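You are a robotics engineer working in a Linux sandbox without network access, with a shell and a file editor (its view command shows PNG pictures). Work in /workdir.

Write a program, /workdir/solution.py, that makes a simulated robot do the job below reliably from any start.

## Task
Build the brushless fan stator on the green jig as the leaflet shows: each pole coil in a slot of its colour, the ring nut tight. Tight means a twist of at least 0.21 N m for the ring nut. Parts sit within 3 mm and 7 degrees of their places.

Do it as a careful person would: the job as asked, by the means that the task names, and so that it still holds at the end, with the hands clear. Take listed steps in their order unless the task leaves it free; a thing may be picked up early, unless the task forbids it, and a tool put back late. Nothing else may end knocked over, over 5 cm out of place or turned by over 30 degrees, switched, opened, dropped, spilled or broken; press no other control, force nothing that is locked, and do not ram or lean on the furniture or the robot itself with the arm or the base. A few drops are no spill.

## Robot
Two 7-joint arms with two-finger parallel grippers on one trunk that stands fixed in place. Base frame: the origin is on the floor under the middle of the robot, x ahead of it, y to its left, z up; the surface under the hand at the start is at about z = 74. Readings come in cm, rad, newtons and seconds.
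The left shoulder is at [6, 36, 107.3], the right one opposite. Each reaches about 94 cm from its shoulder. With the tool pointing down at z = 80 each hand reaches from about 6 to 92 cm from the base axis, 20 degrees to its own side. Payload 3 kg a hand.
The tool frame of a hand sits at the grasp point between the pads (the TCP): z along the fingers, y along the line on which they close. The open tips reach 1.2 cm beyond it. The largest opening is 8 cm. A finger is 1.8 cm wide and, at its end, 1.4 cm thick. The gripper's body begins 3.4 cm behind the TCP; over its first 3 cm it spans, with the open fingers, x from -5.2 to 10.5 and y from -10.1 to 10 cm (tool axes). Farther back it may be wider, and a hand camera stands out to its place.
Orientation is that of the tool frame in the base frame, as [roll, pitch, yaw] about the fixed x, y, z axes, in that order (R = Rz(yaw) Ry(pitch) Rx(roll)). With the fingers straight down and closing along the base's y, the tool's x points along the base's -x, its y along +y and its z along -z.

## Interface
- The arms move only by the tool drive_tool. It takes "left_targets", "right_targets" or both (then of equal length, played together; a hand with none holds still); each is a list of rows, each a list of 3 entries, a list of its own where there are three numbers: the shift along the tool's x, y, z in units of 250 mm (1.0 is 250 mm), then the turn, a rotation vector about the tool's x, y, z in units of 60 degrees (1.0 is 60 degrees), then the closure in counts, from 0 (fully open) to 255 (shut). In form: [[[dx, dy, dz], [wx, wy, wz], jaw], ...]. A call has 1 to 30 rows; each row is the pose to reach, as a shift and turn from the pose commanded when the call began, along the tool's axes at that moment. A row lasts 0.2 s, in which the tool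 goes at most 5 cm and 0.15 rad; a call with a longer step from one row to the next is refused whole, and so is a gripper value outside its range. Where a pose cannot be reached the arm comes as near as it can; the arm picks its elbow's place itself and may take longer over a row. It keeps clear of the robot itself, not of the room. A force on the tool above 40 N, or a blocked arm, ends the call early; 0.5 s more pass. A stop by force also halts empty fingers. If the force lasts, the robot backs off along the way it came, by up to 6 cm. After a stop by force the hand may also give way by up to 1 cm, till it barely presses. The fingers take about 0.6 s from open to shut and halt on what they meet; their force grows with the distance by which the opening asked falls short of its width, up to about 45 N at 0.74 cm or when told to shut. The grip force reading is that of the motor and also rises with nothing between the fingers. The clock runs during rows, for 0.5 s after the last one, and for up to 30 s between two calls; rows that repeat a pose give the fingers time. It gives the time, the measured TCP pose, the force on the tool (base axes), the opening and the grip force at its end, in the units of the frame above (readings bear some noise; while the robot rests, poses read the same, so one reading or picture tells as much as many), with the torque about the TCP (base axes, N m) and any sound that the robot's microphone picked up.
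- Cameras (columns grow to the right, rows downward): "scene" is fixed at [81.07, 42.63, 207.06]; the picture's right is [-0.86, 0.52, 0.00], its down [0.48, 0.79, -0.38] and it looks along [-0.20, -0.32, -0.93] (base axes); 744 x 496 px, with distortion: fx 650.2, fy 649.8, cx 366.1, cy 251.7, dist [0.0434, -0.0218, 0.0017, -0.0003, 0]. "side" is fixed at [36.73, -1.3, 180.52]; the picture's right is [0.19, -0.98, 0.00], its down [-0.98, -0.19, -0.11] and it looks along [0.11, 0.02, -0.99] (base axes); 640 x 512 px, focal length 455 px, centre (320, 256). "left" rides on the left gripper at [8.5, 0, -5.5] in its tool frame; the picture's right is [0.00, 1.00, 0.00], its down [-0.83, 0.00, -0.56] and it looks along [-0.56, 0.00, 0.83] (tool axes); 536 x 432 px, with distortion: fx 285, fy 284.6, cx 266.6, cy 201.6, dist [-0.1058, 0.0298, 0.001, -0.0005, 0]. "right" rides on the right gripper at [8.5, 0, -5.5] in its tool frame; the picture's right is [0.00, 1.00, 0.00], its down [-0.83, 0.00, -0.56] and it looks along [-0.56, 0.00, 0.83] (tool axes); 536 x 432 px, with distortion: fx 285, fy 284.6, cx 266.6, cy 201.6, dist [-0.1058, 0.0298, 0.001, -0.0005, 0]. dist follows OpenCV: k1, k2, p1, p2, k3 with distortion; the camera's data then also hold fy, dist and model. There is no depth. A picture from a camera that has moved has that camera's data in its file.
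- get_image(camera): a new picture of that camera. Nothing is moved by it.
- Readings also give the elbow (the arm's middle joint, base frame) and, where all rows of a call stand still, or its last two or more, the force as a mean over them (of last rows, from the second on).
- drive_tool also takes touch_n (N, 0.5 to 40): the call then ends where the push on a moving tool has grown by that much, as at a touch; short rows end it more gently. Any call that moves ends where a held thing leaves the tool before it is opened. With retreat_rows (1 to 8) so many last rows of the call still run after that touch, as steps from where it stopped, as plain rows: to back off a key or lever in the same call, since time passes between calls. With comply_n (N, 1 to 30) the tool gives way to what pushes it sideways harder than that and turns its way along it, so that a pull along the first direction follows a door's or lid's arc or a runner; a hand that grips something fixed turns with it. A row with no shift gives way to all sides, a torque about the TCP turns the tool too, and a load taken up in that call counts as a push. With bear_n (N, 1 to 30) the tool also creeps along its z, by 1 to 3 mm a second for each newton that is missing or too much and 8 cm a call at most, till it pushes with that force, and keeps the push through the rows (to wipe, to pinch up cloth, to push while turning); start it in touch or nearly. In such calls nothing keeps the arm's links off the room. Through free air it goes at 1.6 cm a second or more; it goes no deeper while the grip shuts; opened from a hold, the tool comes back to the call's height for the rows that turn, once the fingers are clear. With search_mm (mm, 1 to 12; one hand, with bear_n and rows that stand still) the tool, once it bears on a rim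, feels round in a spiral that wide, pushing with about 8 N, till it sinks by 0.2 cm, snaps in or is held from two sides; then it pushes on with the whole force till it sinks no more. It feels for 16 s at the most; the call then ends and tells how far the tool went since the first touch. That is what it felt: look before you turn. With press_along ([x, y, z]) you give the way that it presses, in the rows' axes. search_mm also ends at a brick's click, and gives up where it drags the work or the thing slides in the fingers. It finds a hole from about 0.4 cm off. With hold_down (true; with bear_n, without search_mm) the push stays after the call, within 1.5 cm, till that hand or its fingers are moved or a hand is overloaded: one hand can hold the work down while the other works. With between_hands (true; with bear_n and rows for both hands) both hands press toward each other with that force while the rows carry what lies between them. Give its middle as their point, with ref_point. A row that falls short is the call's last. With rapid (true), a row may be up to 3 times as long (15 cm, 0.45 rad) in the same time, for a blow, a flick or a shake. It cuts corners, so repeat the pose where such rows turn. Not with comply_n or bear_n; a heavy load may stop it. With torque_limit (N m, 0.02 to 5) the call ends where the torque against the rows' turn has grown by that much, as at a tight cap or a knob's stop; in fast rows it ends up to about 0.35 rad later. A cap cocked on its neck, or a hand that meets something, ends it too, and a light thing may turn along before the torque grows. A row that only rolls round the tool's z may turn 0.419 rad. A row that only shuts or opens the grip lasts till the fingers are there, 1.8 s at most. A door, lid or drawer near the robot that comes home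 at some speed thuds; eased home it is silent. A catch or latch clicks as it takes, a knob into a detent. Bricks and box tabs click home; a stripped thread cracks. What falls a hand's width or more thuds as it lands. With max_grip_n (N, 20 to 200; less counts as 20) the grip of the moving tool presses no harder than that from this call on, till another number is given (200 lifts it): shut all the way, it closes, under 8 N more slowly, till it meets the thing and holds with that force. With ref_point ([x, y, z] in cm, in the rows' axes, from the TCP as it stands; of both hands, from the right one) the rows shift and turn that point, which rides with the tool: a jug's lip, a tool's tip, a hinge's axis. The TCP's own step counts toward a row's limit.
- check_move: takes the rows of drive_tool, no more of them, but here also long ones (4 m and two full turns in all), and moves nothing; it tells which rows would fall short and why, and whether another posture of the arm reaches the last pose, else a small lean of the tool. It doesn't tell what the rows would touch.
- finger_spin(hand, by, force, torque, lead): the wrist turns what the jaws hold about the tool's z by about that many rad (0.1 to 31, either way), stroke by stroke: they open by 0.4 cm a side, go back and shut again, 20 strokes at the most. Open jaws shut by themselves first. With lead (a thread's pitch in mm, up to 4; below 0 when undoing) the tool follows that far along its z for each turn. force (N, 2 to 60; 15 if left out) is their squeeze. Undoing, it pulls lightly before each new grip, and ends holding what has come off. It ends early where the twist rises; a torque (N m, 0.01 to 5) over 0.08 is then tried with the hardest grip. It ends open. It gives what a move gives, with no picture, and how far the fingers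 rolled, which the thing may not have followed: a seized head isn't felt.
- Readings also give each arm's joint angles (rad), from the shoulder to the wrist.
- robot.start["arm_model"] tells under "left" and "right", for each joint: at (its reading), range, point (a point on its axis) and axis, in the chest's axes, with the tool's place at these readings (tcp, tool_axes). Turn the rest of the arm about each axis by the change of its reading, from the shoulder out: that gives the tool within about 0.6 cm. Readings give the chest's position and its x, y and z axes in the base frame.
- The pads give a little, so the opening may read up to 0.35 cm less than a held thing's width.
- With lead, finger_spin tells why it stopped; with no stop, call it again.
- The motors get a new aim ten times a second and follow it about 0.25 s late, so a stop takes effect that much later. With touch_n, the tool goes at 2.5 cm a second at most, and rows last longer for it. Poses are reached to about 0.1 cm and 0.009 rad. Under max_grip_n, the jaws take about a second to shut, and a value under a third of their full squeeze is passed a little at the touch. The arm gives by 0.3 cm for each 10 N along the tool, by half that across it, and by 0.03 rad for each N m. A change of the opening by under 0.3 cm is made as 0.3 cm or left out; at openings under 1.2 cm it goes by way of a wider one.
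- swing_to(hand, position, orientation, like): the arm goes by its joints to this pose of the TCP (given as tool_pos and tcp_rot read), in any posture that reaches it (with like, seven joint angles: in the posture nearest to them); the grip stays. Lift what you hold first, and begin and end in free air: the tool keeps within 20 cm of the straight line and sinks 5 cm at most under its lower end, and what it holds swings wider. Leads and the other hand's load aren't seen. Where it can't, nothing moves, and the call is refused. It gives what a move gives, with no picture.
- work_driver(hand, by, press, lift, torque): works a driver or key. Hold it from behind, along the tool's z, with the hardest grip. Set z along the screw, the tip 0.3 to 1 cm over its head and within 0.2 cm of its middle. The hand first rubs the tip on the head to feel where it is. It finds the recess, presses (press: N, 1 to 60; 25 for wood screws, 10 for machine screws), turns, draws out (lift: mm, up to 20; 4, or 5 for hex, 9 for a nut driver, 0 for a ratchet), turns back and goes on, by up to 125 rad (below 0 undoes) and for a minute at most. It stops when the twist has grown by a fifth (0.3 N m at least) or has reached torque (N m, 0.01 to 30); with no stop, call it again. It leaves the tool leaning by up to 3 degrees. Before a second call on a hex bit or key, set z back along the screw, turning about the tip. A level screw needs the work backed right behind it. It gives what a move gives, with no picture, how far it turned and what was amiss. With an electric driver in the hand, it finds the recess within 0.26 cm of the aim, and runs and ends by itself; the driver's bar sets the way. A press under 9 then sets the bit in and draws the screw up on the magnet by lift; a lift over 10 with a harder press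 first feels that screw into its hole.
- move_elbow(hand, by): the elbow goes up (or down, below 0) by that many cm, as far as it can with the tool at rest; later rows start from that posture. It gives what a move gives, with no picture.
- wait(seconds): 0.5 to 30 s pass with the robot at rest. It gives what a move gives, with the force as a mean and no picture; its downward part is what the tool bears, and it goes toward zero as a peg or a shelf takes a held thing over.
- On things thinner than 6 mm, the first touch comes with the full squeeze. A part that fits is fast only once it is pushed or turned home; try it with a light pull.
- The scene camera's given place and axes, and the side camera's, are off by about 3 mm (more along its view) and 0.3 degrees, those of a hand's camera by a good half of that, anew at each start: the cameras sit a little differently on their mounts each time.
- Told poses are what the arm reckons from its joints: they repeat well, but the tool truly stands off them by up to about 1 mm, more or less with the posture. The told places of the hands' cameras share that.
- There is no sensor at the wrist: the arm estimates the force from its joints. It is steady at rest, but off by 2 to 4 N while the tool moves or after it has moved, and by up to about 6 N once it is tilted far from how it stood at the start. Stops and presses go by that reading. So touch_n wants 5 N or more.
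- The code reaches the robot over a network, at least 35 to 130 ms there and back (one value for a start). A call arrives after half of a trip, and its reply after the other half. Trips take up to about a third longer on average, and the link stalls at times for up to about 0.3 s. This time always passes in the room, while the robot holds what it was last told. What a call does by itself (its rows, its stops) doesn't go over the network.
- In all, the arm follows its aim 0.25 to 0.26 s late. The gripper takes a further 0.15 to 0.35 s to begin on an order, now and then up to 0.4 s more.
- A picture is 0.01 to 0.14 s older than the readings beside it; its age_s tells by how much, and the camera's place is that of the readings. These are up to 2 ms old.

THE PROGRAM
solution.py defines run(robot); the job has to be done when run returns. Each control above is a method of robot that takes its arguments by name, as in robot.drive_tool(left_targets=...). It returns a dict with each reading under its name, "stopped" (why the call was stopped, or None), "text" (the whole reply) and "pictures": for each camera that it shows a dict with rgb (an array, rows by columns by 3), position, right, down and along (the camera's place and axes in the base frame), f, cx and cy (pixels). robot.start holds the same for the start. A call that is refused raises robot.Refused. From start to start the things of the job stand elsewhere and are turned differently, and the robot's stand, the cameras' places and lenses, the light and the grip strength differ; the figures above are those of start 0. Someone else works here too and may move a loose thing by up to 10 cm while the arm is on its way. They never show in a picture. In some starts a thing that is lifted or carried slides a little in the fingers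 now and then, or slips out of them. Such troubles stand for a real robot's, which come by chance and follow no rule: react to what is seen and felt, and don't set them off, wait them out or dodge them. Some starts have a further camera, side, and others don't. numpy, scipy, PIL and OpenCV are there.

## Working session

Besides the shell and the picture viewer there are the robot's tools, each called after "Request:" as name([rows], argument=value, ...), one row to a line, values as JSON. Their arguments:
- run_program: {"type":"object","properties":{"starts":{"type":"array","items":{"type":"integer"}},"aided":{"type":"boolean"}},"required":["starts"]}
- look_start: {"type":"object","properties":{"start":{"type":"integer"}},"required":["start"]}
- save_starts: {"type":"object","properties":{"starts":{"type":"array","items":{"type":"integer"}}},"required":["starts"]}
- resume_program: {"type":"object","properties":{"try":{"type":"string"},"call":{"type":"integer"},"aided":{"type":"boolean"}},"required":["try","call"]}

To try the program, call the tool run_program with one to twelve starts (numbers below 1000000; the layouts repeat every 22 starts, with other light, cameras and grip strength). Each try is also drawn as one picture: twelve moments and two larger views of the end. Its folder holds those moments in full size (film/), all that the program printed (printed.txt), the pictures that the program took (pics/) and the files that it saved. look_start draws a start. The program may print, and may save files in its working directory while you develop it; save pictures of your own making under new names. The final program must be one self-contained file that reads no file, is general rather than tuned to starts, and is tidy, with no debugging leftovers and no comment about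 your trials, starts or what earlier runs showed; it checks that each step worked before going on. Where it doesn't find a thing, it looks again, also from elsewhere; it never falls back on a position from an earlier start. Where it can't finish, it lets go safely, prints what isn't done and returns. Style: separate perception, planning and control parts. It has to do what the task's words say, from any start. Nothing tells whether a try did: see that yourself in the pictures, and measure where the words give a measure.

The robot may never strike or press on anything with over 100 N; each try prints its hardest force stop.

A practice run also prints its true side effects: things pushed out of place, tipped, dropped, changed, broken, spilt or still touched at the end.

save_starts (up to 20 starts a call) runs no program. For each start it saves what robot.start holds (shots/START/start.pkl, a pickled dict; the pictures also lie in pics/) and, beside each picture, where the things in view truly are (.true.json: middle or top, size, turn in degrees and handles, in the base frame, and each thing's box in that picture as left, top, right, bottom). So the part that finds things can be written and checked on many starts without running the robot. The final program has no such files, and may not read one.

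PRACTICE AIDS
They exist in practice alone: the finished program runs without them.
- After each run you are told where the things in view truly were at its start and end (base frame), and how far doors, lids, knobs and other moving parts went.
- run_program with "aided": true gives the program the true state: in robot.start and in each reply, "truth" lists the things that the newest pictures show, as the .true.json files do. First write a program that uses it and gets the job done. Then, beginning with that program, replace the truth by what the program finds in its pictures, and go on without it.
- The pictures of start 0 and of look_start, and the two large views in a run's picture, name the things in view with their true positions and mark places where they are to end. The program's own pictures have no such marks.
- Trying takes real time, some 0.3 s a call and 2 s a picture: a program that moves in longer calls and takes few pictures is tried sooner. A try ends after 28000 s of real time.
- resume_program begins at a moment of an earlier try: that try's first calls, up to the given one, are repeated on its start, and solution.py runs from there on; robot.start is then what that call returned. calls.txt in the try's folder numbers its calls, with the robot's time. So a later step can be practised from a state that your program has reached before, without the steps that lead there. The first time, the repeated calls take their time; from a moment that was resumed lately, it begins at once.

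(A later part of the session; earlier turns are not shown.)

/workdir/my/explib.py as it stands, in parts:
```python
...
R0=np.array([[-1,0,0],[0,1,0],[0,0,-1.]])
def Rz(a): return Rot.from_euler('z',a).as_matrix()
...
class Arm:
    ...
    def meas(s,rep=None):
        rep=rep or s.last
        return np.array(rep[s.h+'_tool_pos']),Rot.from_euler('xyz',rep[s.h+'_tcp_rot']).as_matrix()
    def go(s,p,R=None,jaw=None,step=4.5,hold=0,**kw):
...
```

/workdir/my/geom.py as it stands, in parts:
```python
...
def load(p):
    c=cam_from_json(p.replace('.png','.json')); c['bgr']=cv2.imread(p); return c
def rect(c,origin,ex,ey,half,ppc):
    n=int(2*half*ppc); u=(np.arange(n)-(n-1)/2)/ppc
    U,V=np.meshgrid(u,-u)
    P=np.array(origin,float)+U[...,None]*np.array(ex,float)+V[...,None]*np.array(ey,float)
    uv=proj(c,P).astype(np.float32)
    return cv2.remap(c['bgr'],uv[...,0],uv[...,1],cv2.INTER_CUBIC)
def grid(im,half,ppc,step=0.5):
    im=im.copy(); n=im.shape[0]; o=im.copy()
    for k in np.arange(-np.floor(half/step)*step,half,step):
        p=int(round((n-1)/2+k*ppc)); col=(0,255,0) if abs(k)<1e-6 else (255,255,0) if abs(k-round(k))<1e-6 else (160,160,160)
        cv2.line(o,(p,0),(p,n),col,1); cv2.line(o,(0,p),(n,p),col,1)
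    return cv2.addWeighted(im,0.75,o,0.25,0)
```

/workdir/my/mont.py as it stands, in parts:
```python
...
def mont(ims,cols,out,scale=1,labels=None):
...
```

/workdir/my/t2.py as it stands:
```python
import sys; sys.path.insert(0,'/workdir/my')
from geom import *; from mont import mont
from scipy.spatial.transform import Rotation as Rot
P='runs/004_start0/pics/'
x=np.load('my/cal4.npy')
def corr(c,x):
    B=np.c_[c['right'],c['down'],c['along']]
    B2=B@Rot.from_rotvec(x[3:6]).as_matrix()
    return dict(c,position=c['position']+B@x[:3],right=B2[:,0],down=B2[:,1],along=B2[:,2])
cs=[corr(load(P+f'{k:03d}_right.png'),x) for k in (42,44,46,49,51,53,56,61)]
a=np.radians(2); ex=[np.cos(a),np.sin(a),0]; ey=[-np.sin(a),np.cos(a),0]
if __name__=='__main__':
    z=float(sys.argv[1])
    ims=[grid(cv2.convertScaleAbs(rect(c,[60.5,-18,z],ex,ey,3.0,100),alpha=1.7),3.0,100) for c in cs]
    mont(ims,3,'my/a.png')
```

View /workdir/my/a.png

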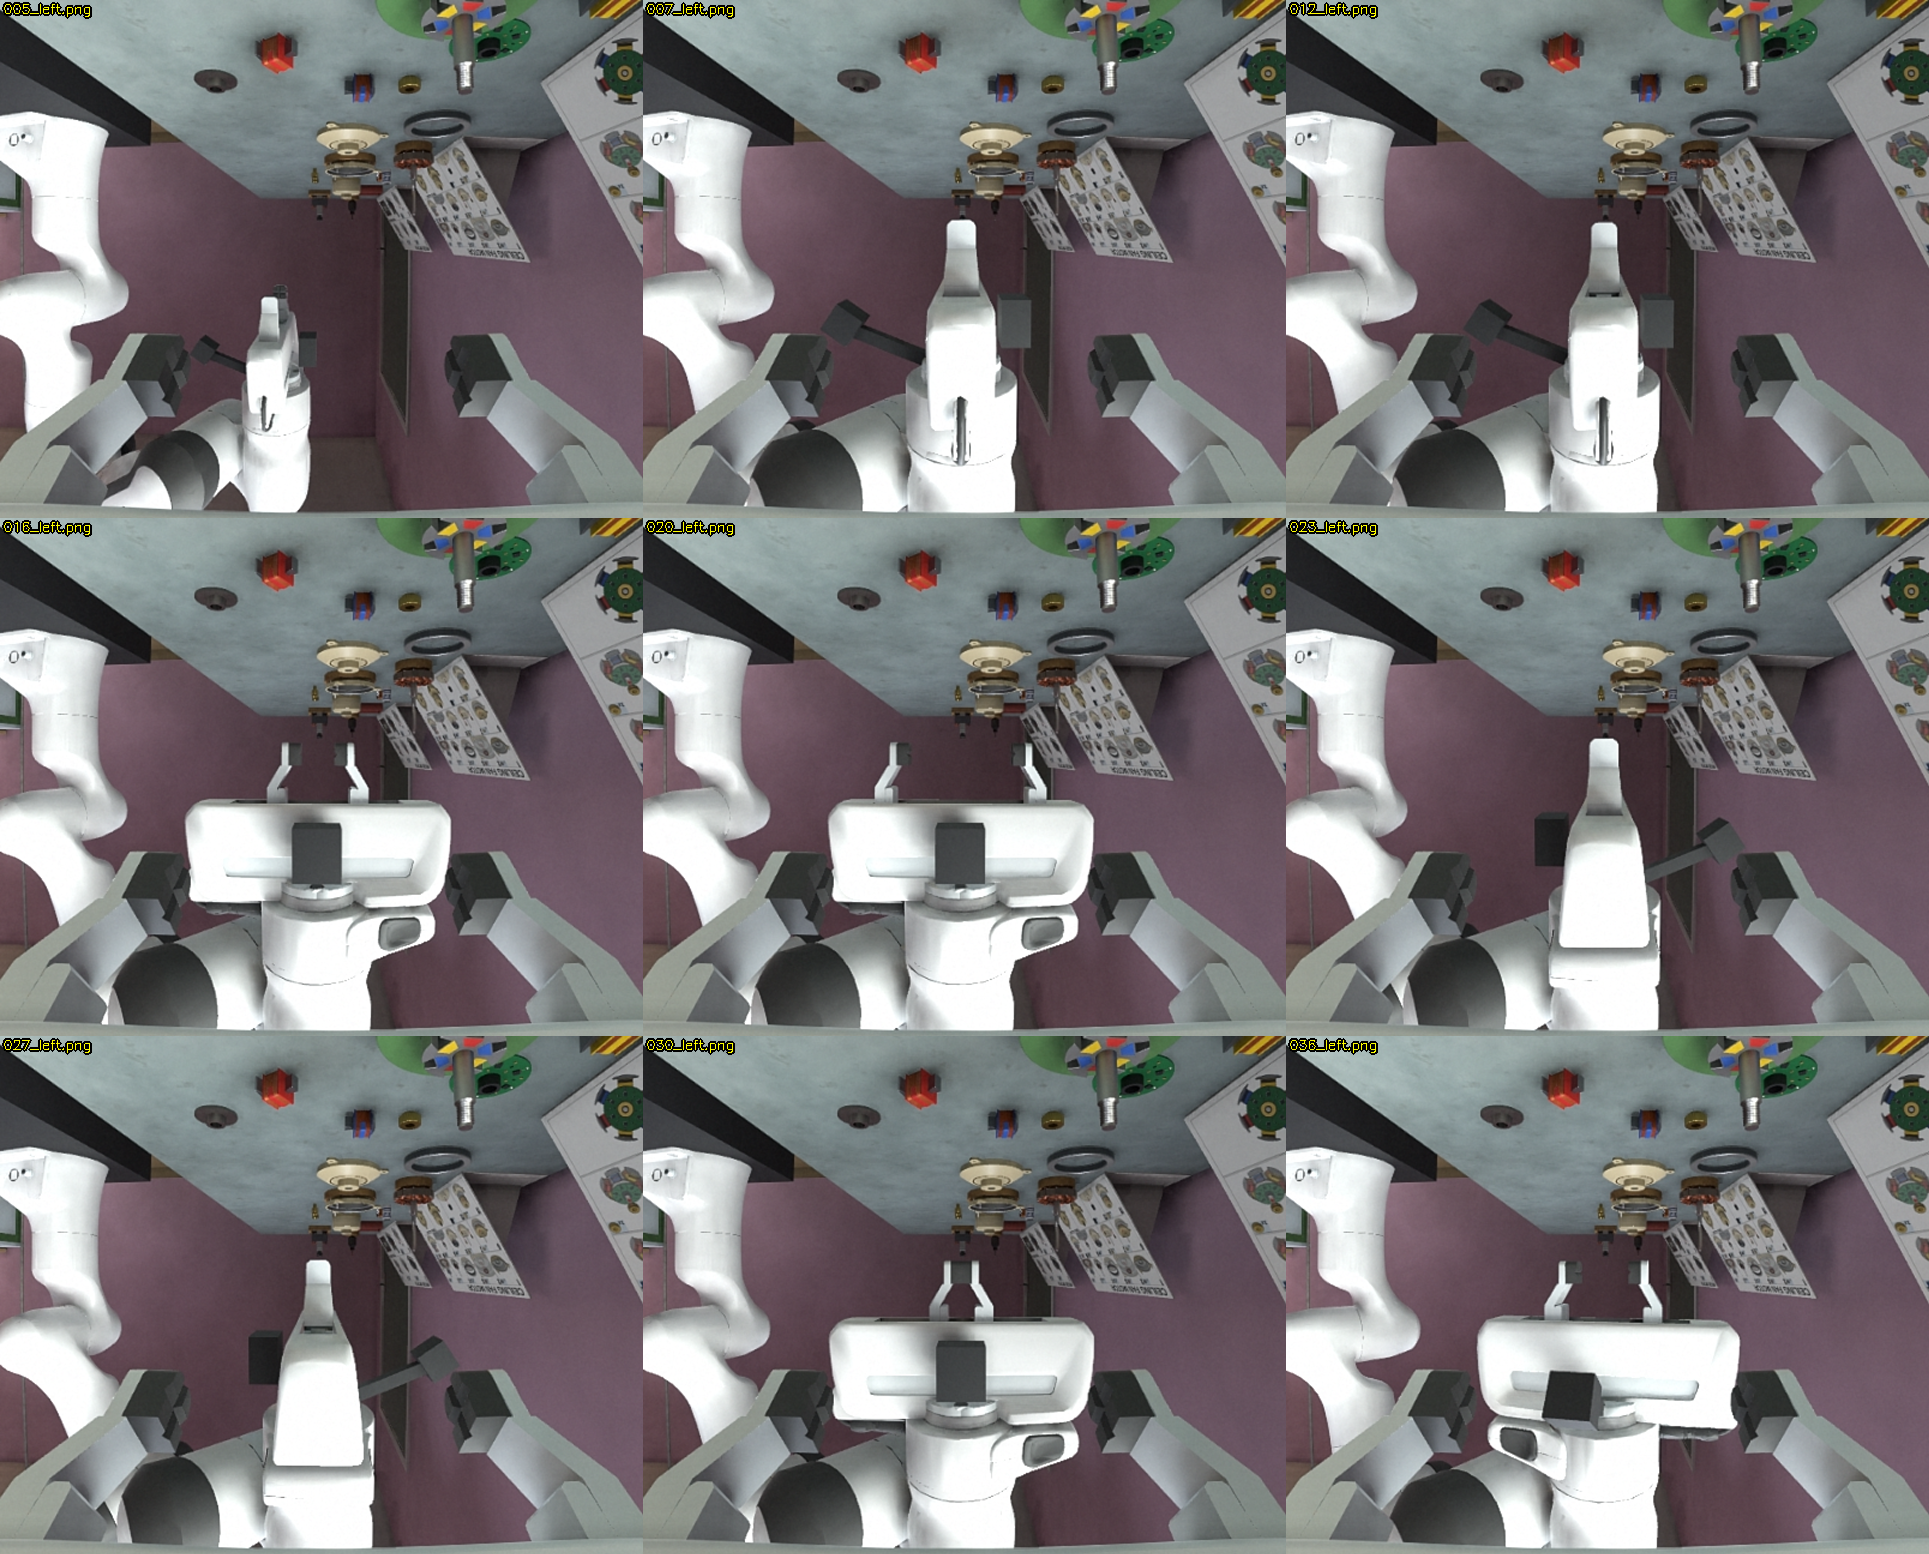

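```bash
cd /workdir; cat > my/t3.py <<'E'
import sys; sys.path.insert(0,'/workdir/my')
from geom import *; from mont import mont
P='runs/005_start0/pics/'
ims=[]
for k in (12,16,27,36):
    c=load(P+f'{k:03d}_left.png')
    ims.append(grid(rect(c,[55,0,104],[1,0,0],[0,0,1],12,36),12,36,1))
mont(ims,2,'my/a.png')
E
python3 my/t3.py
```

```text
(no output)
```

View /workdir/my/a.png

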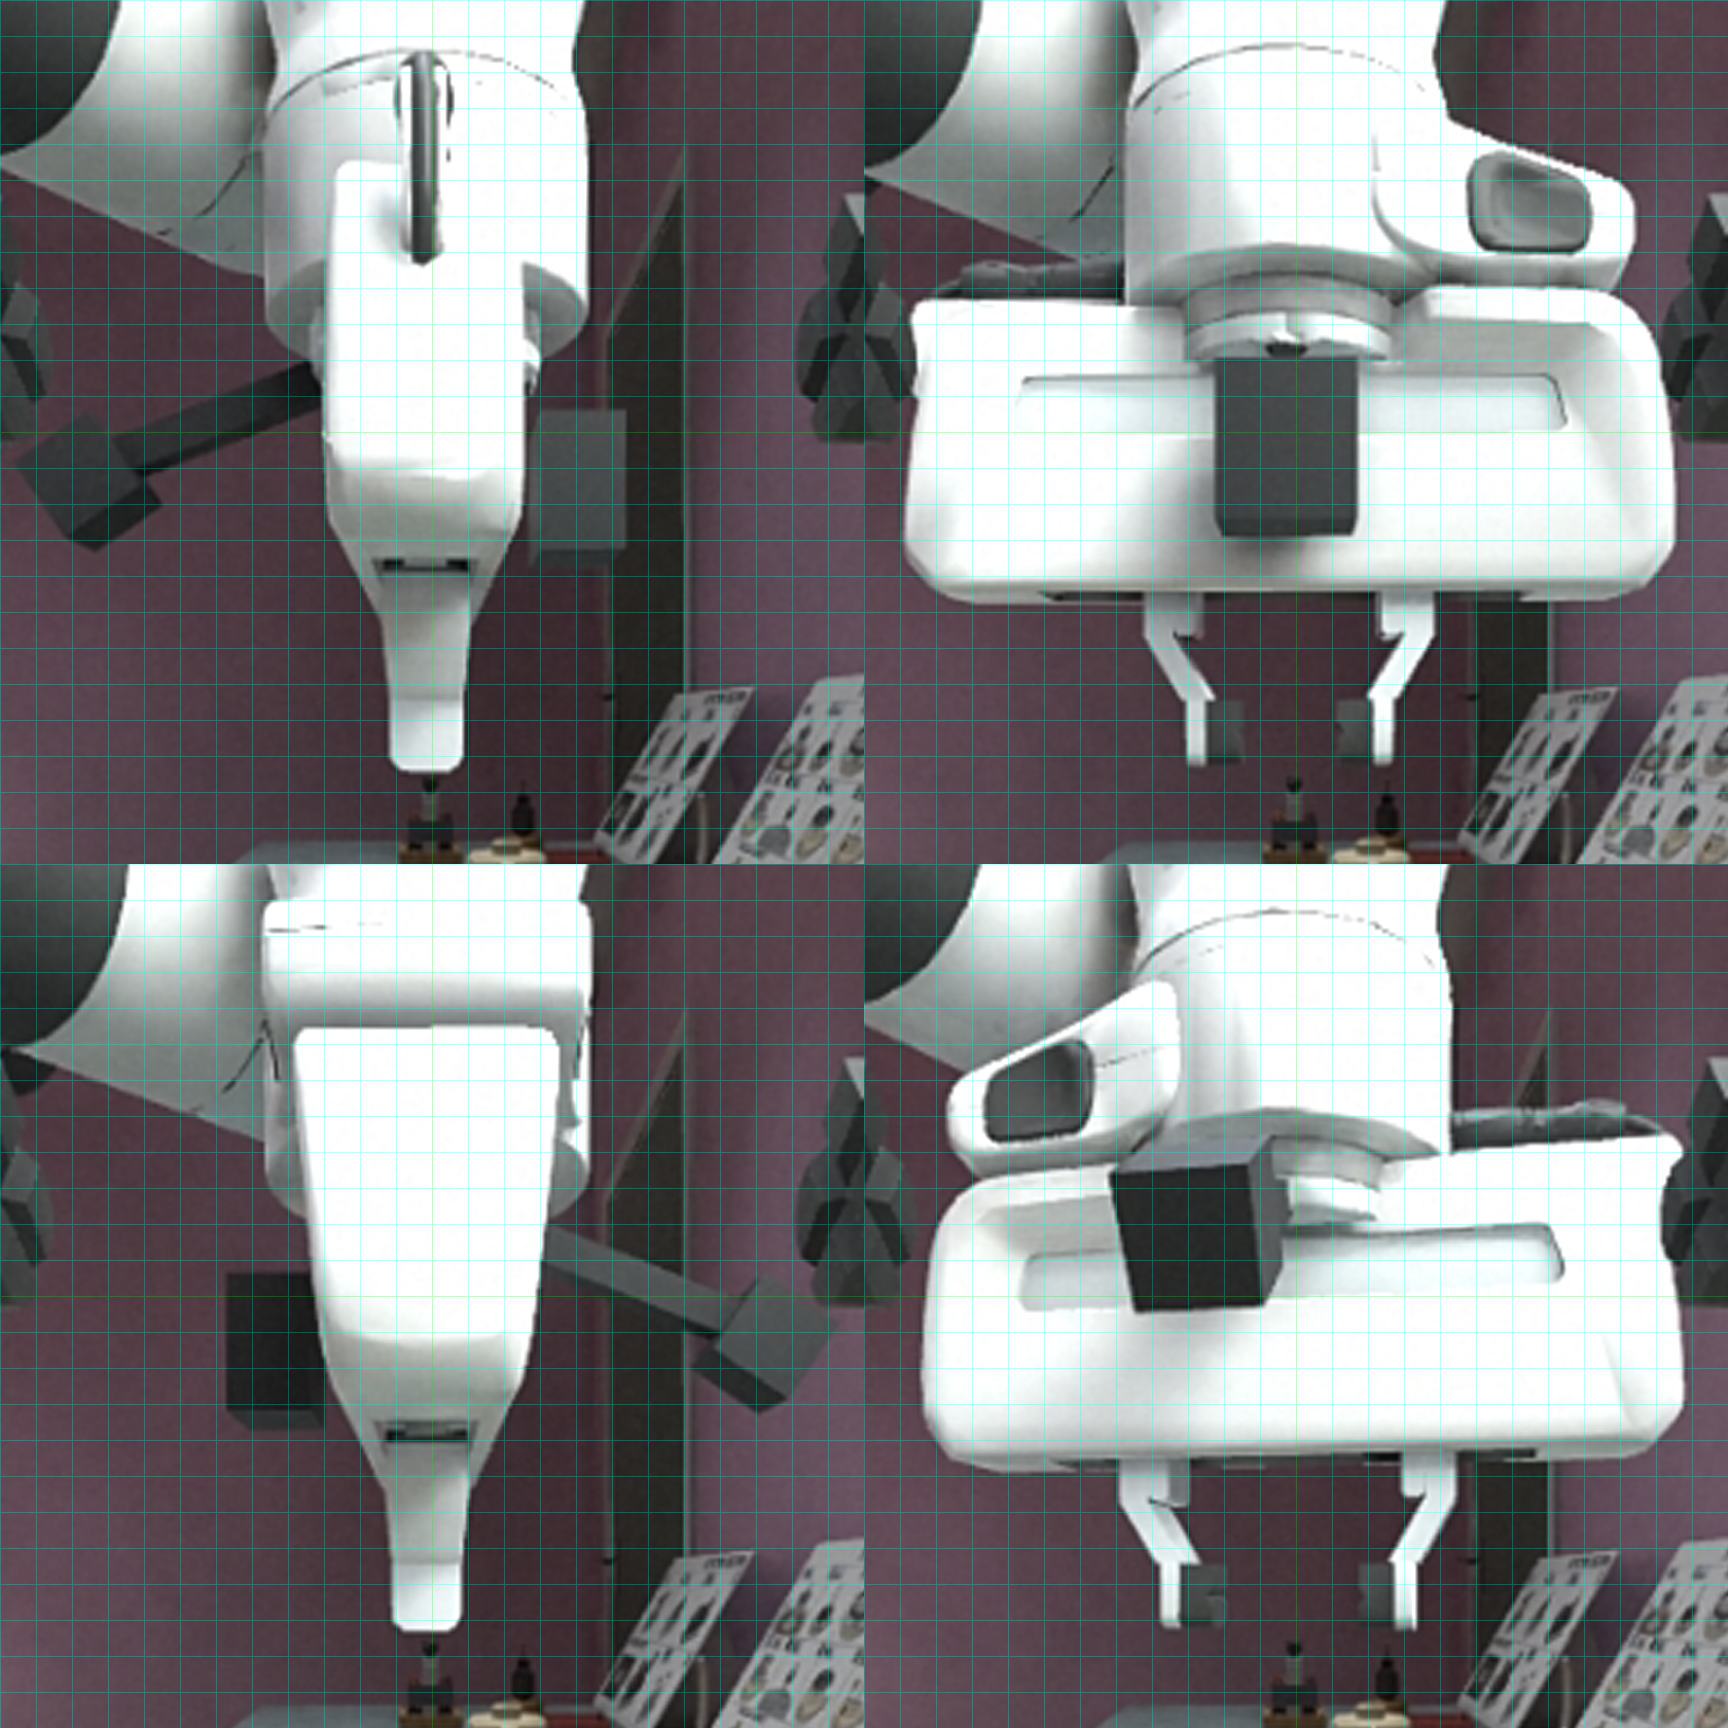

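```bash
cd /workdir; cat > my/t3.py <<'E'
import sys; sys.path.insert(0,'/workdir/my')
from geom import *; from mont import mont
from t2 import corr,x
P='runs/004_start0/pics/'
L=lambda k: corr(load(P+f'{k:03d}_right.png'),x)
G=lambda c,o,ex,ey,h,st=0.5: grid(cv2.convertScaleAbs(rect(c,o,ex,ey,h,300/h),alpha=1.6),h,300/h,st)
X,Y,Z=np.eye(3)
ims=[G(L(23),[65.77,2.96,82.7],Y,Z,3),
 G(load('runs/005_start0/pics/012_left.png'),[65.7,3,82.7],X,Z,3),
 G(L(8),[65.77,2.96,77.2],X,Y,10,1),
 G(L(69),[41,-18.3,75.4],X,Y,3),G(L(71),[41,-18.3,75.4],X,Y,3),G(L(71),[41,-18.3,74.3],X,Y,3),
 G(L(65),[67.3,-18.2,75.5],X,Y,3),G(L(38),[73.7,-8.6,75.4],X,Y,3),G(L(6),[58.1,14.6,75.2],X,Y,3)]
mont(ims,3,'my/a.png')
E
python3 my/t3.py
```

```text
(no output)
```

View /workdir/my/a.png

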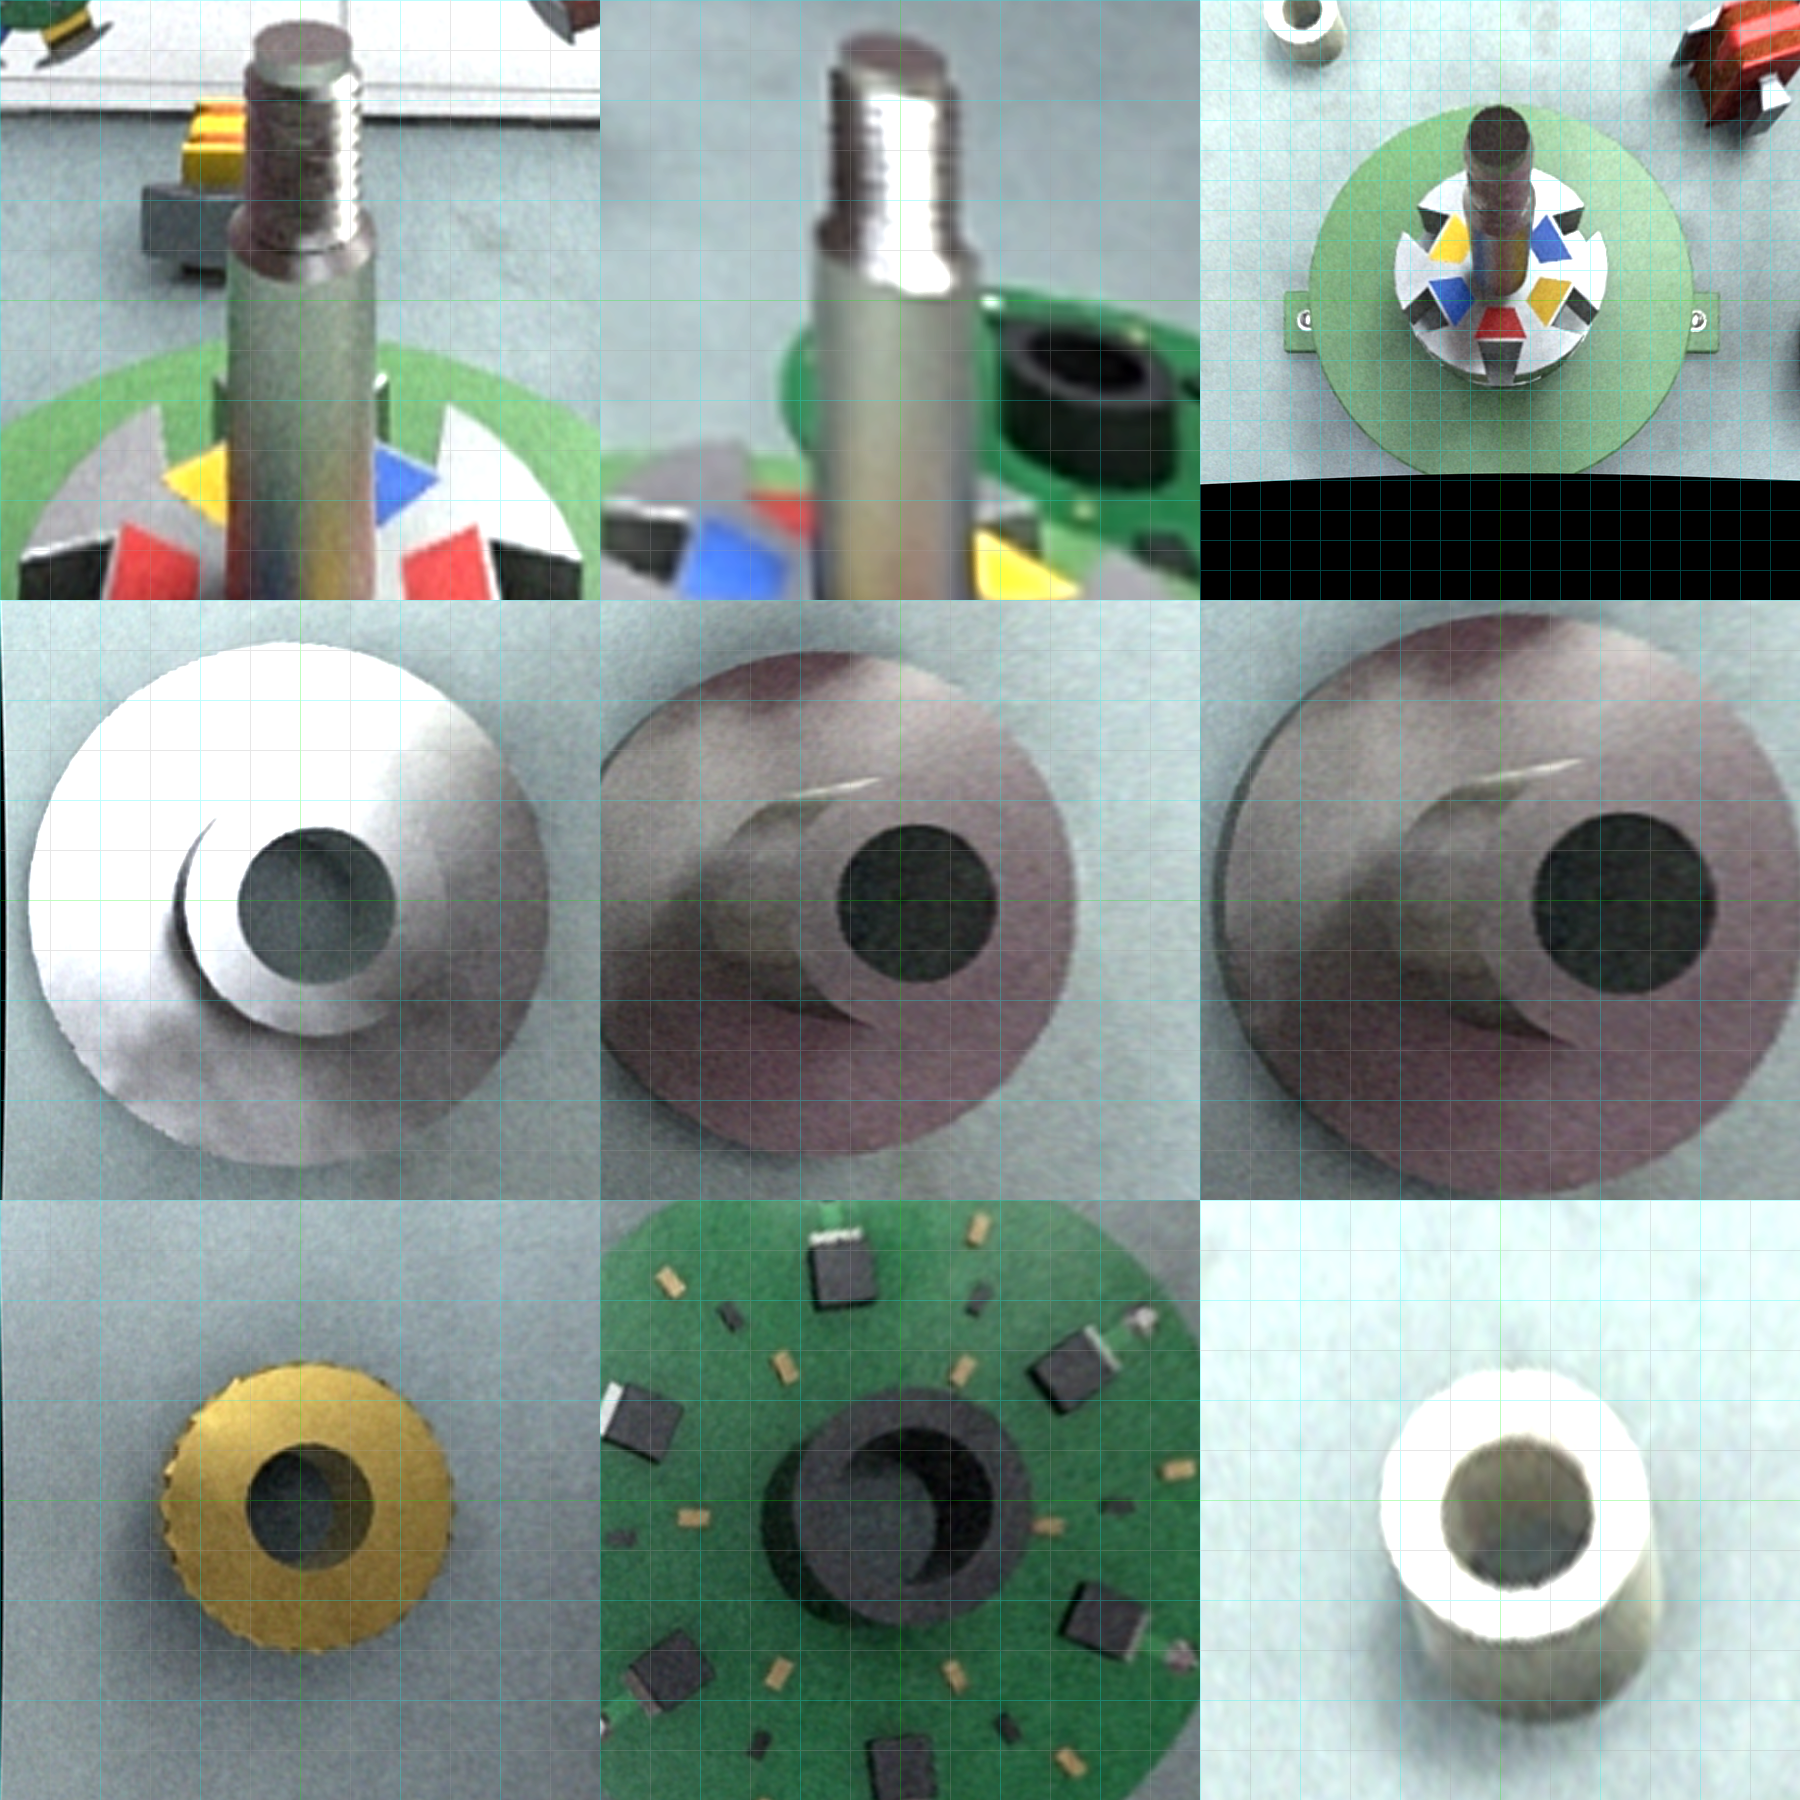

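```bash
cd /workdir; cat my/explib.py > solution.py; cat >> solution.py <<'E'
def run(robot):
    a=Arm(robot,'right'); b=Arm(robot,'left')
    def snap(h='right'):
        r=robot.get_image(camera=h)
        for x in r.get('truth',[]):
            if 'size' in x and abs(x['centre'][0]-65.7)<6 and abs(x['centre'][1]-3)<6: print('   T',x['name'],x['centre'],x['yaw'],x['tilt'])
    def Y(d): return Rz(np.radians(d))@R0
    def extra(rep): print('   ',[l for l in rep['text'].split('\n') if not l.startswith(('left','chest','right_joint','right_elbow','t:'))])
    b.go([45,50,108],R0)
    H=np.array([65.77,2.96,0])
    def coil(c,yaw,phi,via):
        e=np.array([np.cos(np.radians(yaw)),np.sin(np.radians(yaw)),0]); p=np.array([c[0],c[1],0])+0.33*e
        a.go(p+[0,0,92],Y(via)); a.go(p+[0,0,82],Y(yaw),jaw=100,hold=2); snap()
        a.go(p+[0,0,76.4],hold=1); snap()
        extra(a.go(p+[0,0,76.4],jaw=255)); snap()
        a.go(p+[0,0,90],hold=1); snap()
        e=np.array([np.cos(np.radians(phi)),np.sin(np.radians(phi)),0]); q=H+4.36*e
        a.go(q+[0,0,90],Y(phi),hold=2); snap()
        a.go(q+[0,0,85],hold=2); snap()
        a.go(q+[0,0,81.7],hold=2); snap()
        extra(a.go(q+[0,0,79.5],touch_n=6,step=0.3)); snap()
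        extra(a.go(a.p,jaw=155,hold=2)); snap()
        a.go(a.p+[0,0,10],hold=1); snap()
    coil((50.87,-9.35),212,90,100)
    coil((60.58,-18.03),2,30,50)
    def ring(c,zt,zrel,yaw=0):
        p=np.array([c[0],c[1],0])
        a.go(p+[0,0,92],Y(yaw),jaw=100); a.go(p+[0,0,82],hold=2); snap()
        a.go(p+[0,0,zt],hold=1); snap()
        extra(a.go(p+[0,0,zt],jaw=255)); snap()
        a.go(p+[0,0,90],hold=1); snap()
        a.go(H+[0,0,90],hold=2); snap()
        a.go(H+[0,0,85.5+zt-74],hold=2); snap()
        extra(a.go(H+[0,0,zrel],touch_n=6,step=0.3)); snap()
    def rel():
        extra(a.go(a.p,jaw=140,hold=2)); snap()
        a.go(H+[0,0,90],hold=1); snap()
    ring((41.13,-18.33),75.8,81.0); rel()
    ring((58.17,14.6),75.45,82.0,60); rel()
    ring((73.8,-8.65),75.8,83.5,30); rel()
    ring((67.38,-18.24),75.7,84.5)
    for k in range(3):
        r=robot.finger_spin(hand='right',by=6.3,force=15,torque=0.05,lead=1.75); extra(r); snap()
    r=robot.finger_spin(hand='right',by=31,force=15,torque=0.3,lead=1.75); extra(r); snap()
    a.p,a.R=a.meas(r); a.jaw=0
    a.go(H+[0,0,95],hold=1); snap()
E
```

```text
(no output)
```

Request:
run_program(starts=[0], aided=true)

```text
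start 0: the program ran to its end; ended at 134 s after 125 calls; force stops 0; side effects: none; picture: runs/006_start0/film.png
truly, at the start (base frame, cm): red pole coil middle [74.8, 12.0, 75.5], turned 108.0 degrees; yellow pole coil middle [76.9, 29.1, 75.5], turned 28.0 degrees; blue pole coil middle [65.3, 30.5, 75.5], turned 133.0 degrees; red pole coil middle [50.8, -9.3, 75.5], turned -148.0 degrees; yellow pole coil middle [79.6, 1.6, 75.5], turned -179.0 degrees; blue pole coil middle [60.5, -18.0, 75.5], turned 2.0 degrees; clamp disc middle [41.0, -18.3, 74.7], turned -161.0 degrees; nylon spacer middle [58.1, 14.6, 74.6], turned 26.0 degrees; driver board middle [73.7, -8.6, 74.7], turned -143.0 degrees; ring nut middle [67.3, -18.2, 74.7], turned 89.0 degrees; stator hub middle [65.7, 3.0, 80.0], turned -90.0 degrees; top cover middle [61.9, -42.5, 76.0], turned -90.0 degrees; spares box lid flap middle [44.7, 36.9, 74.1], turned to 0.0 degrees (shut 90.0, open 0.0); spares box left lid wing middle [55.2, 46.2, 74.1], turned to 0.0 degrees (shut 90.0, open 0.0); spares box lid middle [44.7, 46.5, 74.1], turned to 0.0 degrees (shut 90.0, open 0.0); rotor ring middle [76.7, -34.5, 74.8], turned -90.0 degrees
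truly, at the end (base frame, cm): red pole coil middle [74.8, 12.0, 75.5], turned 108.0 degrees; yellow pole coil middle [76.9, 29.1, 75.5], turned 28.0 degrees; blue pole coil middle [65.3, 30.5, 75.5], turned 133.0 degrees; red pole coil middle [65.6, 7.0, 78.9], turned 92.0 degrees; yellow pole coil middle [79.6, 1.6, 75.5], turned -179.0 degrees; blue pole coil middle [58.1, -17.9, 75.5], turned 0.0 degrees; nylon spacer middle [65.7, 2.9, 81.6], turned 25.0 degrees; driver board middle [65.7, 2.9, 82.9], turned -144.0 degrees; ring nut middle [67.4, -18.2, 74.7], turned 79.0 degrees; stator hub middle [65.7, 3.0, 80.0], turned -90.0 degrees; leaflet middle [94.1, 4.6, 87.3], turned -88.0 degrees; spares box lid middle [44.7, 46.5, 74.1], turned to 0.0 degrees (shut 90.0, open 0.0); spares box back wall middle [44.7, 56.6, 74.1], turned to -0.0 degrees (shut 90.0, open 0.0); spares box left lid wing middle [55.2, 46.2, 74.1], turned to 0.0 degrees (shut 90.0, open 0.0); spares box right lid wing middle [34.2, 46.2, 74.1], turned to 0.0 degrees (shut 90.0, open 0.0); spares box lid flap middle [44.7, 36.9, 74.1], turned to 0.0 degrees (shut 90.0, open 0.0)
truly, parts that move: spares box lid flap turns from 90 (shut) to 0 (open) degrees: 0 at the start, 0 to 0 on the way, 0 at the end; spares box left lid wing turns from 90 (shut) to 0 (open) degrees: 0 at the start, 0 to 0 on the way, 0 at the end; spares box lid turns from 90 (shut) to 0 (open) degrees: 0 at the start, 0 to 0 on the way, 0 at the end; spares box back wall turns from 90 (shut) to 0 (open) degrees: -0 at the start, -0 to -0 on the way, -0 at the end; spares box right lid wing turns from 90 (shut) to 0 (open) degrees: 0 at the start, 0 to 0 on the way, 0 at the end
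 'right_wrist_force: [0.4, -0.4, 0.4]', 'right_mean force: [0.39, -0.41, 0.38]', 'right_torque: [0.04, -0.02, -0.04]', 'right_finger_gap: 0.0', 'right_finger_force: 32.8', 'fingers rolled: 0.0', 'strokes: 0', 'stopped: the jaws are shut, and hold nothing']
   T red pole coil [65.6, 7.0, 78.9] 92.0 0
   T clamp disc [65.6, 2.9, 80.3] -160.0 0
   T nylon spacer [65.7, 2.9, 81.6] 25.0 0
   T driver board [65.7, 2.9, 82.9] -144.0 0
   T stator hub [65.7, 3.0, 80.0] -90.0 0
    ['right_tool_pos: [65.79, 2.91, 86.44]', 'right_tcp_rot: [-3.14, 0.001, -3.138]', 'right_wrist_force: [0.4, -0.4, 0.3]', 'right_mean force: [0.47, -0.37, 0.31]', 'right_torque: [0.02, -0.01, -0.03]', 'right_finger_gap: 0.0', 'right_finger_force: 32.7', 'fingers rolled: 0.0', 'strokes: 0', 'stopped: the jaws are shut, and hold nothing']
   T red pole coil [65.6, 7.0, 78.9] 92.0 0
   T clamp disc [65.6, 2.9, 80.3] -160.0 0
   T nylon spacer [65.7, 2.9, 81.6] 25.0 0
   T driver board [65.7, 2.9, 82.9] -144.0 0
   T stator hub [65.7, 3.0, 80.0] -90.0 0
    ['right_tool_pos: [65.79, 2.91, 86.44]', 'right_tcp_rot: [-3.14, 0.001, -3.138]', 'right_wrist_force: [0.4, -0.3, 0.3]', 'right_mean force: [0.46, -0.35, 0.29]', 'right_torque: [0.02, -0.01, -0.03]', 'right_finger_gap: 0.0', 'right_finger_force: 32.9', 'fingers rolled: 0.0', 'strokes: 0', 'stopped: the jaws are shut, and hold nothing']
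   T red pole coil [65.6, 7.0, 78.9] 92.0 0
   T clamp disc [65.6, 2.9, 80.3] -160.0 0
   T nylon spacer [65.7, 2.9, 81.6] 25.0 0
   T driver board [65.7, 2.9, 82.9] -144.0 0
   T stator hub [65.7, 3.0, 80.0] -90.0 0
    ['right_tool_pos: [65.79, 2.91, 86.44]', 'right_tcp_rot: [-3.14, 0.001, -3.138]', 'right_wrist_force: [0.5, -0.3, 0.2]', 'right_mean force: [0.48, -0.31, 0.3]', 'right_torque: [0.03, -0.01, -0.03]', 'right_finger_gap: 0.0', 'right_finger_force: 32.3', 'fingers rolled: 0.0', 'strokes: 0', 'stopped: the jaws are shut, and hold nothing']
   T red pole coil [65.6, 7.0, 78.9] 92.0 0
   T clamp disc [65.6, 2.9, 80.3] -160.0 0
   T nylon spacer [65.7, 2.9, 81.6] 25.0 0
   T driver board [65.7, 2.9, 82.9] -144.0 0
   T stator hub [65.7, 3.0, 80.0] -90.0 0
go right [65.77  2.96 95.  ] -> [65.73  3.   95.04] rot err [-0.     0.001 -0.   ] F [-0.5, 0.1, -0.6] gap 7.99 stop None t 133.5 []
   T red pole coil [65.6, 7.0, 78.9] 92.0 0
   T clamp disc [65.6, 2.9, 80.3] -160.0 0
   T nylon spacer [65.7, 2.9, 81.6] 25.0 0
   T driver board [65.7, 2.9, 82.9] -144.0 0
   T stator hub [65.7, 3.0, 80.0] -90.0 0
```

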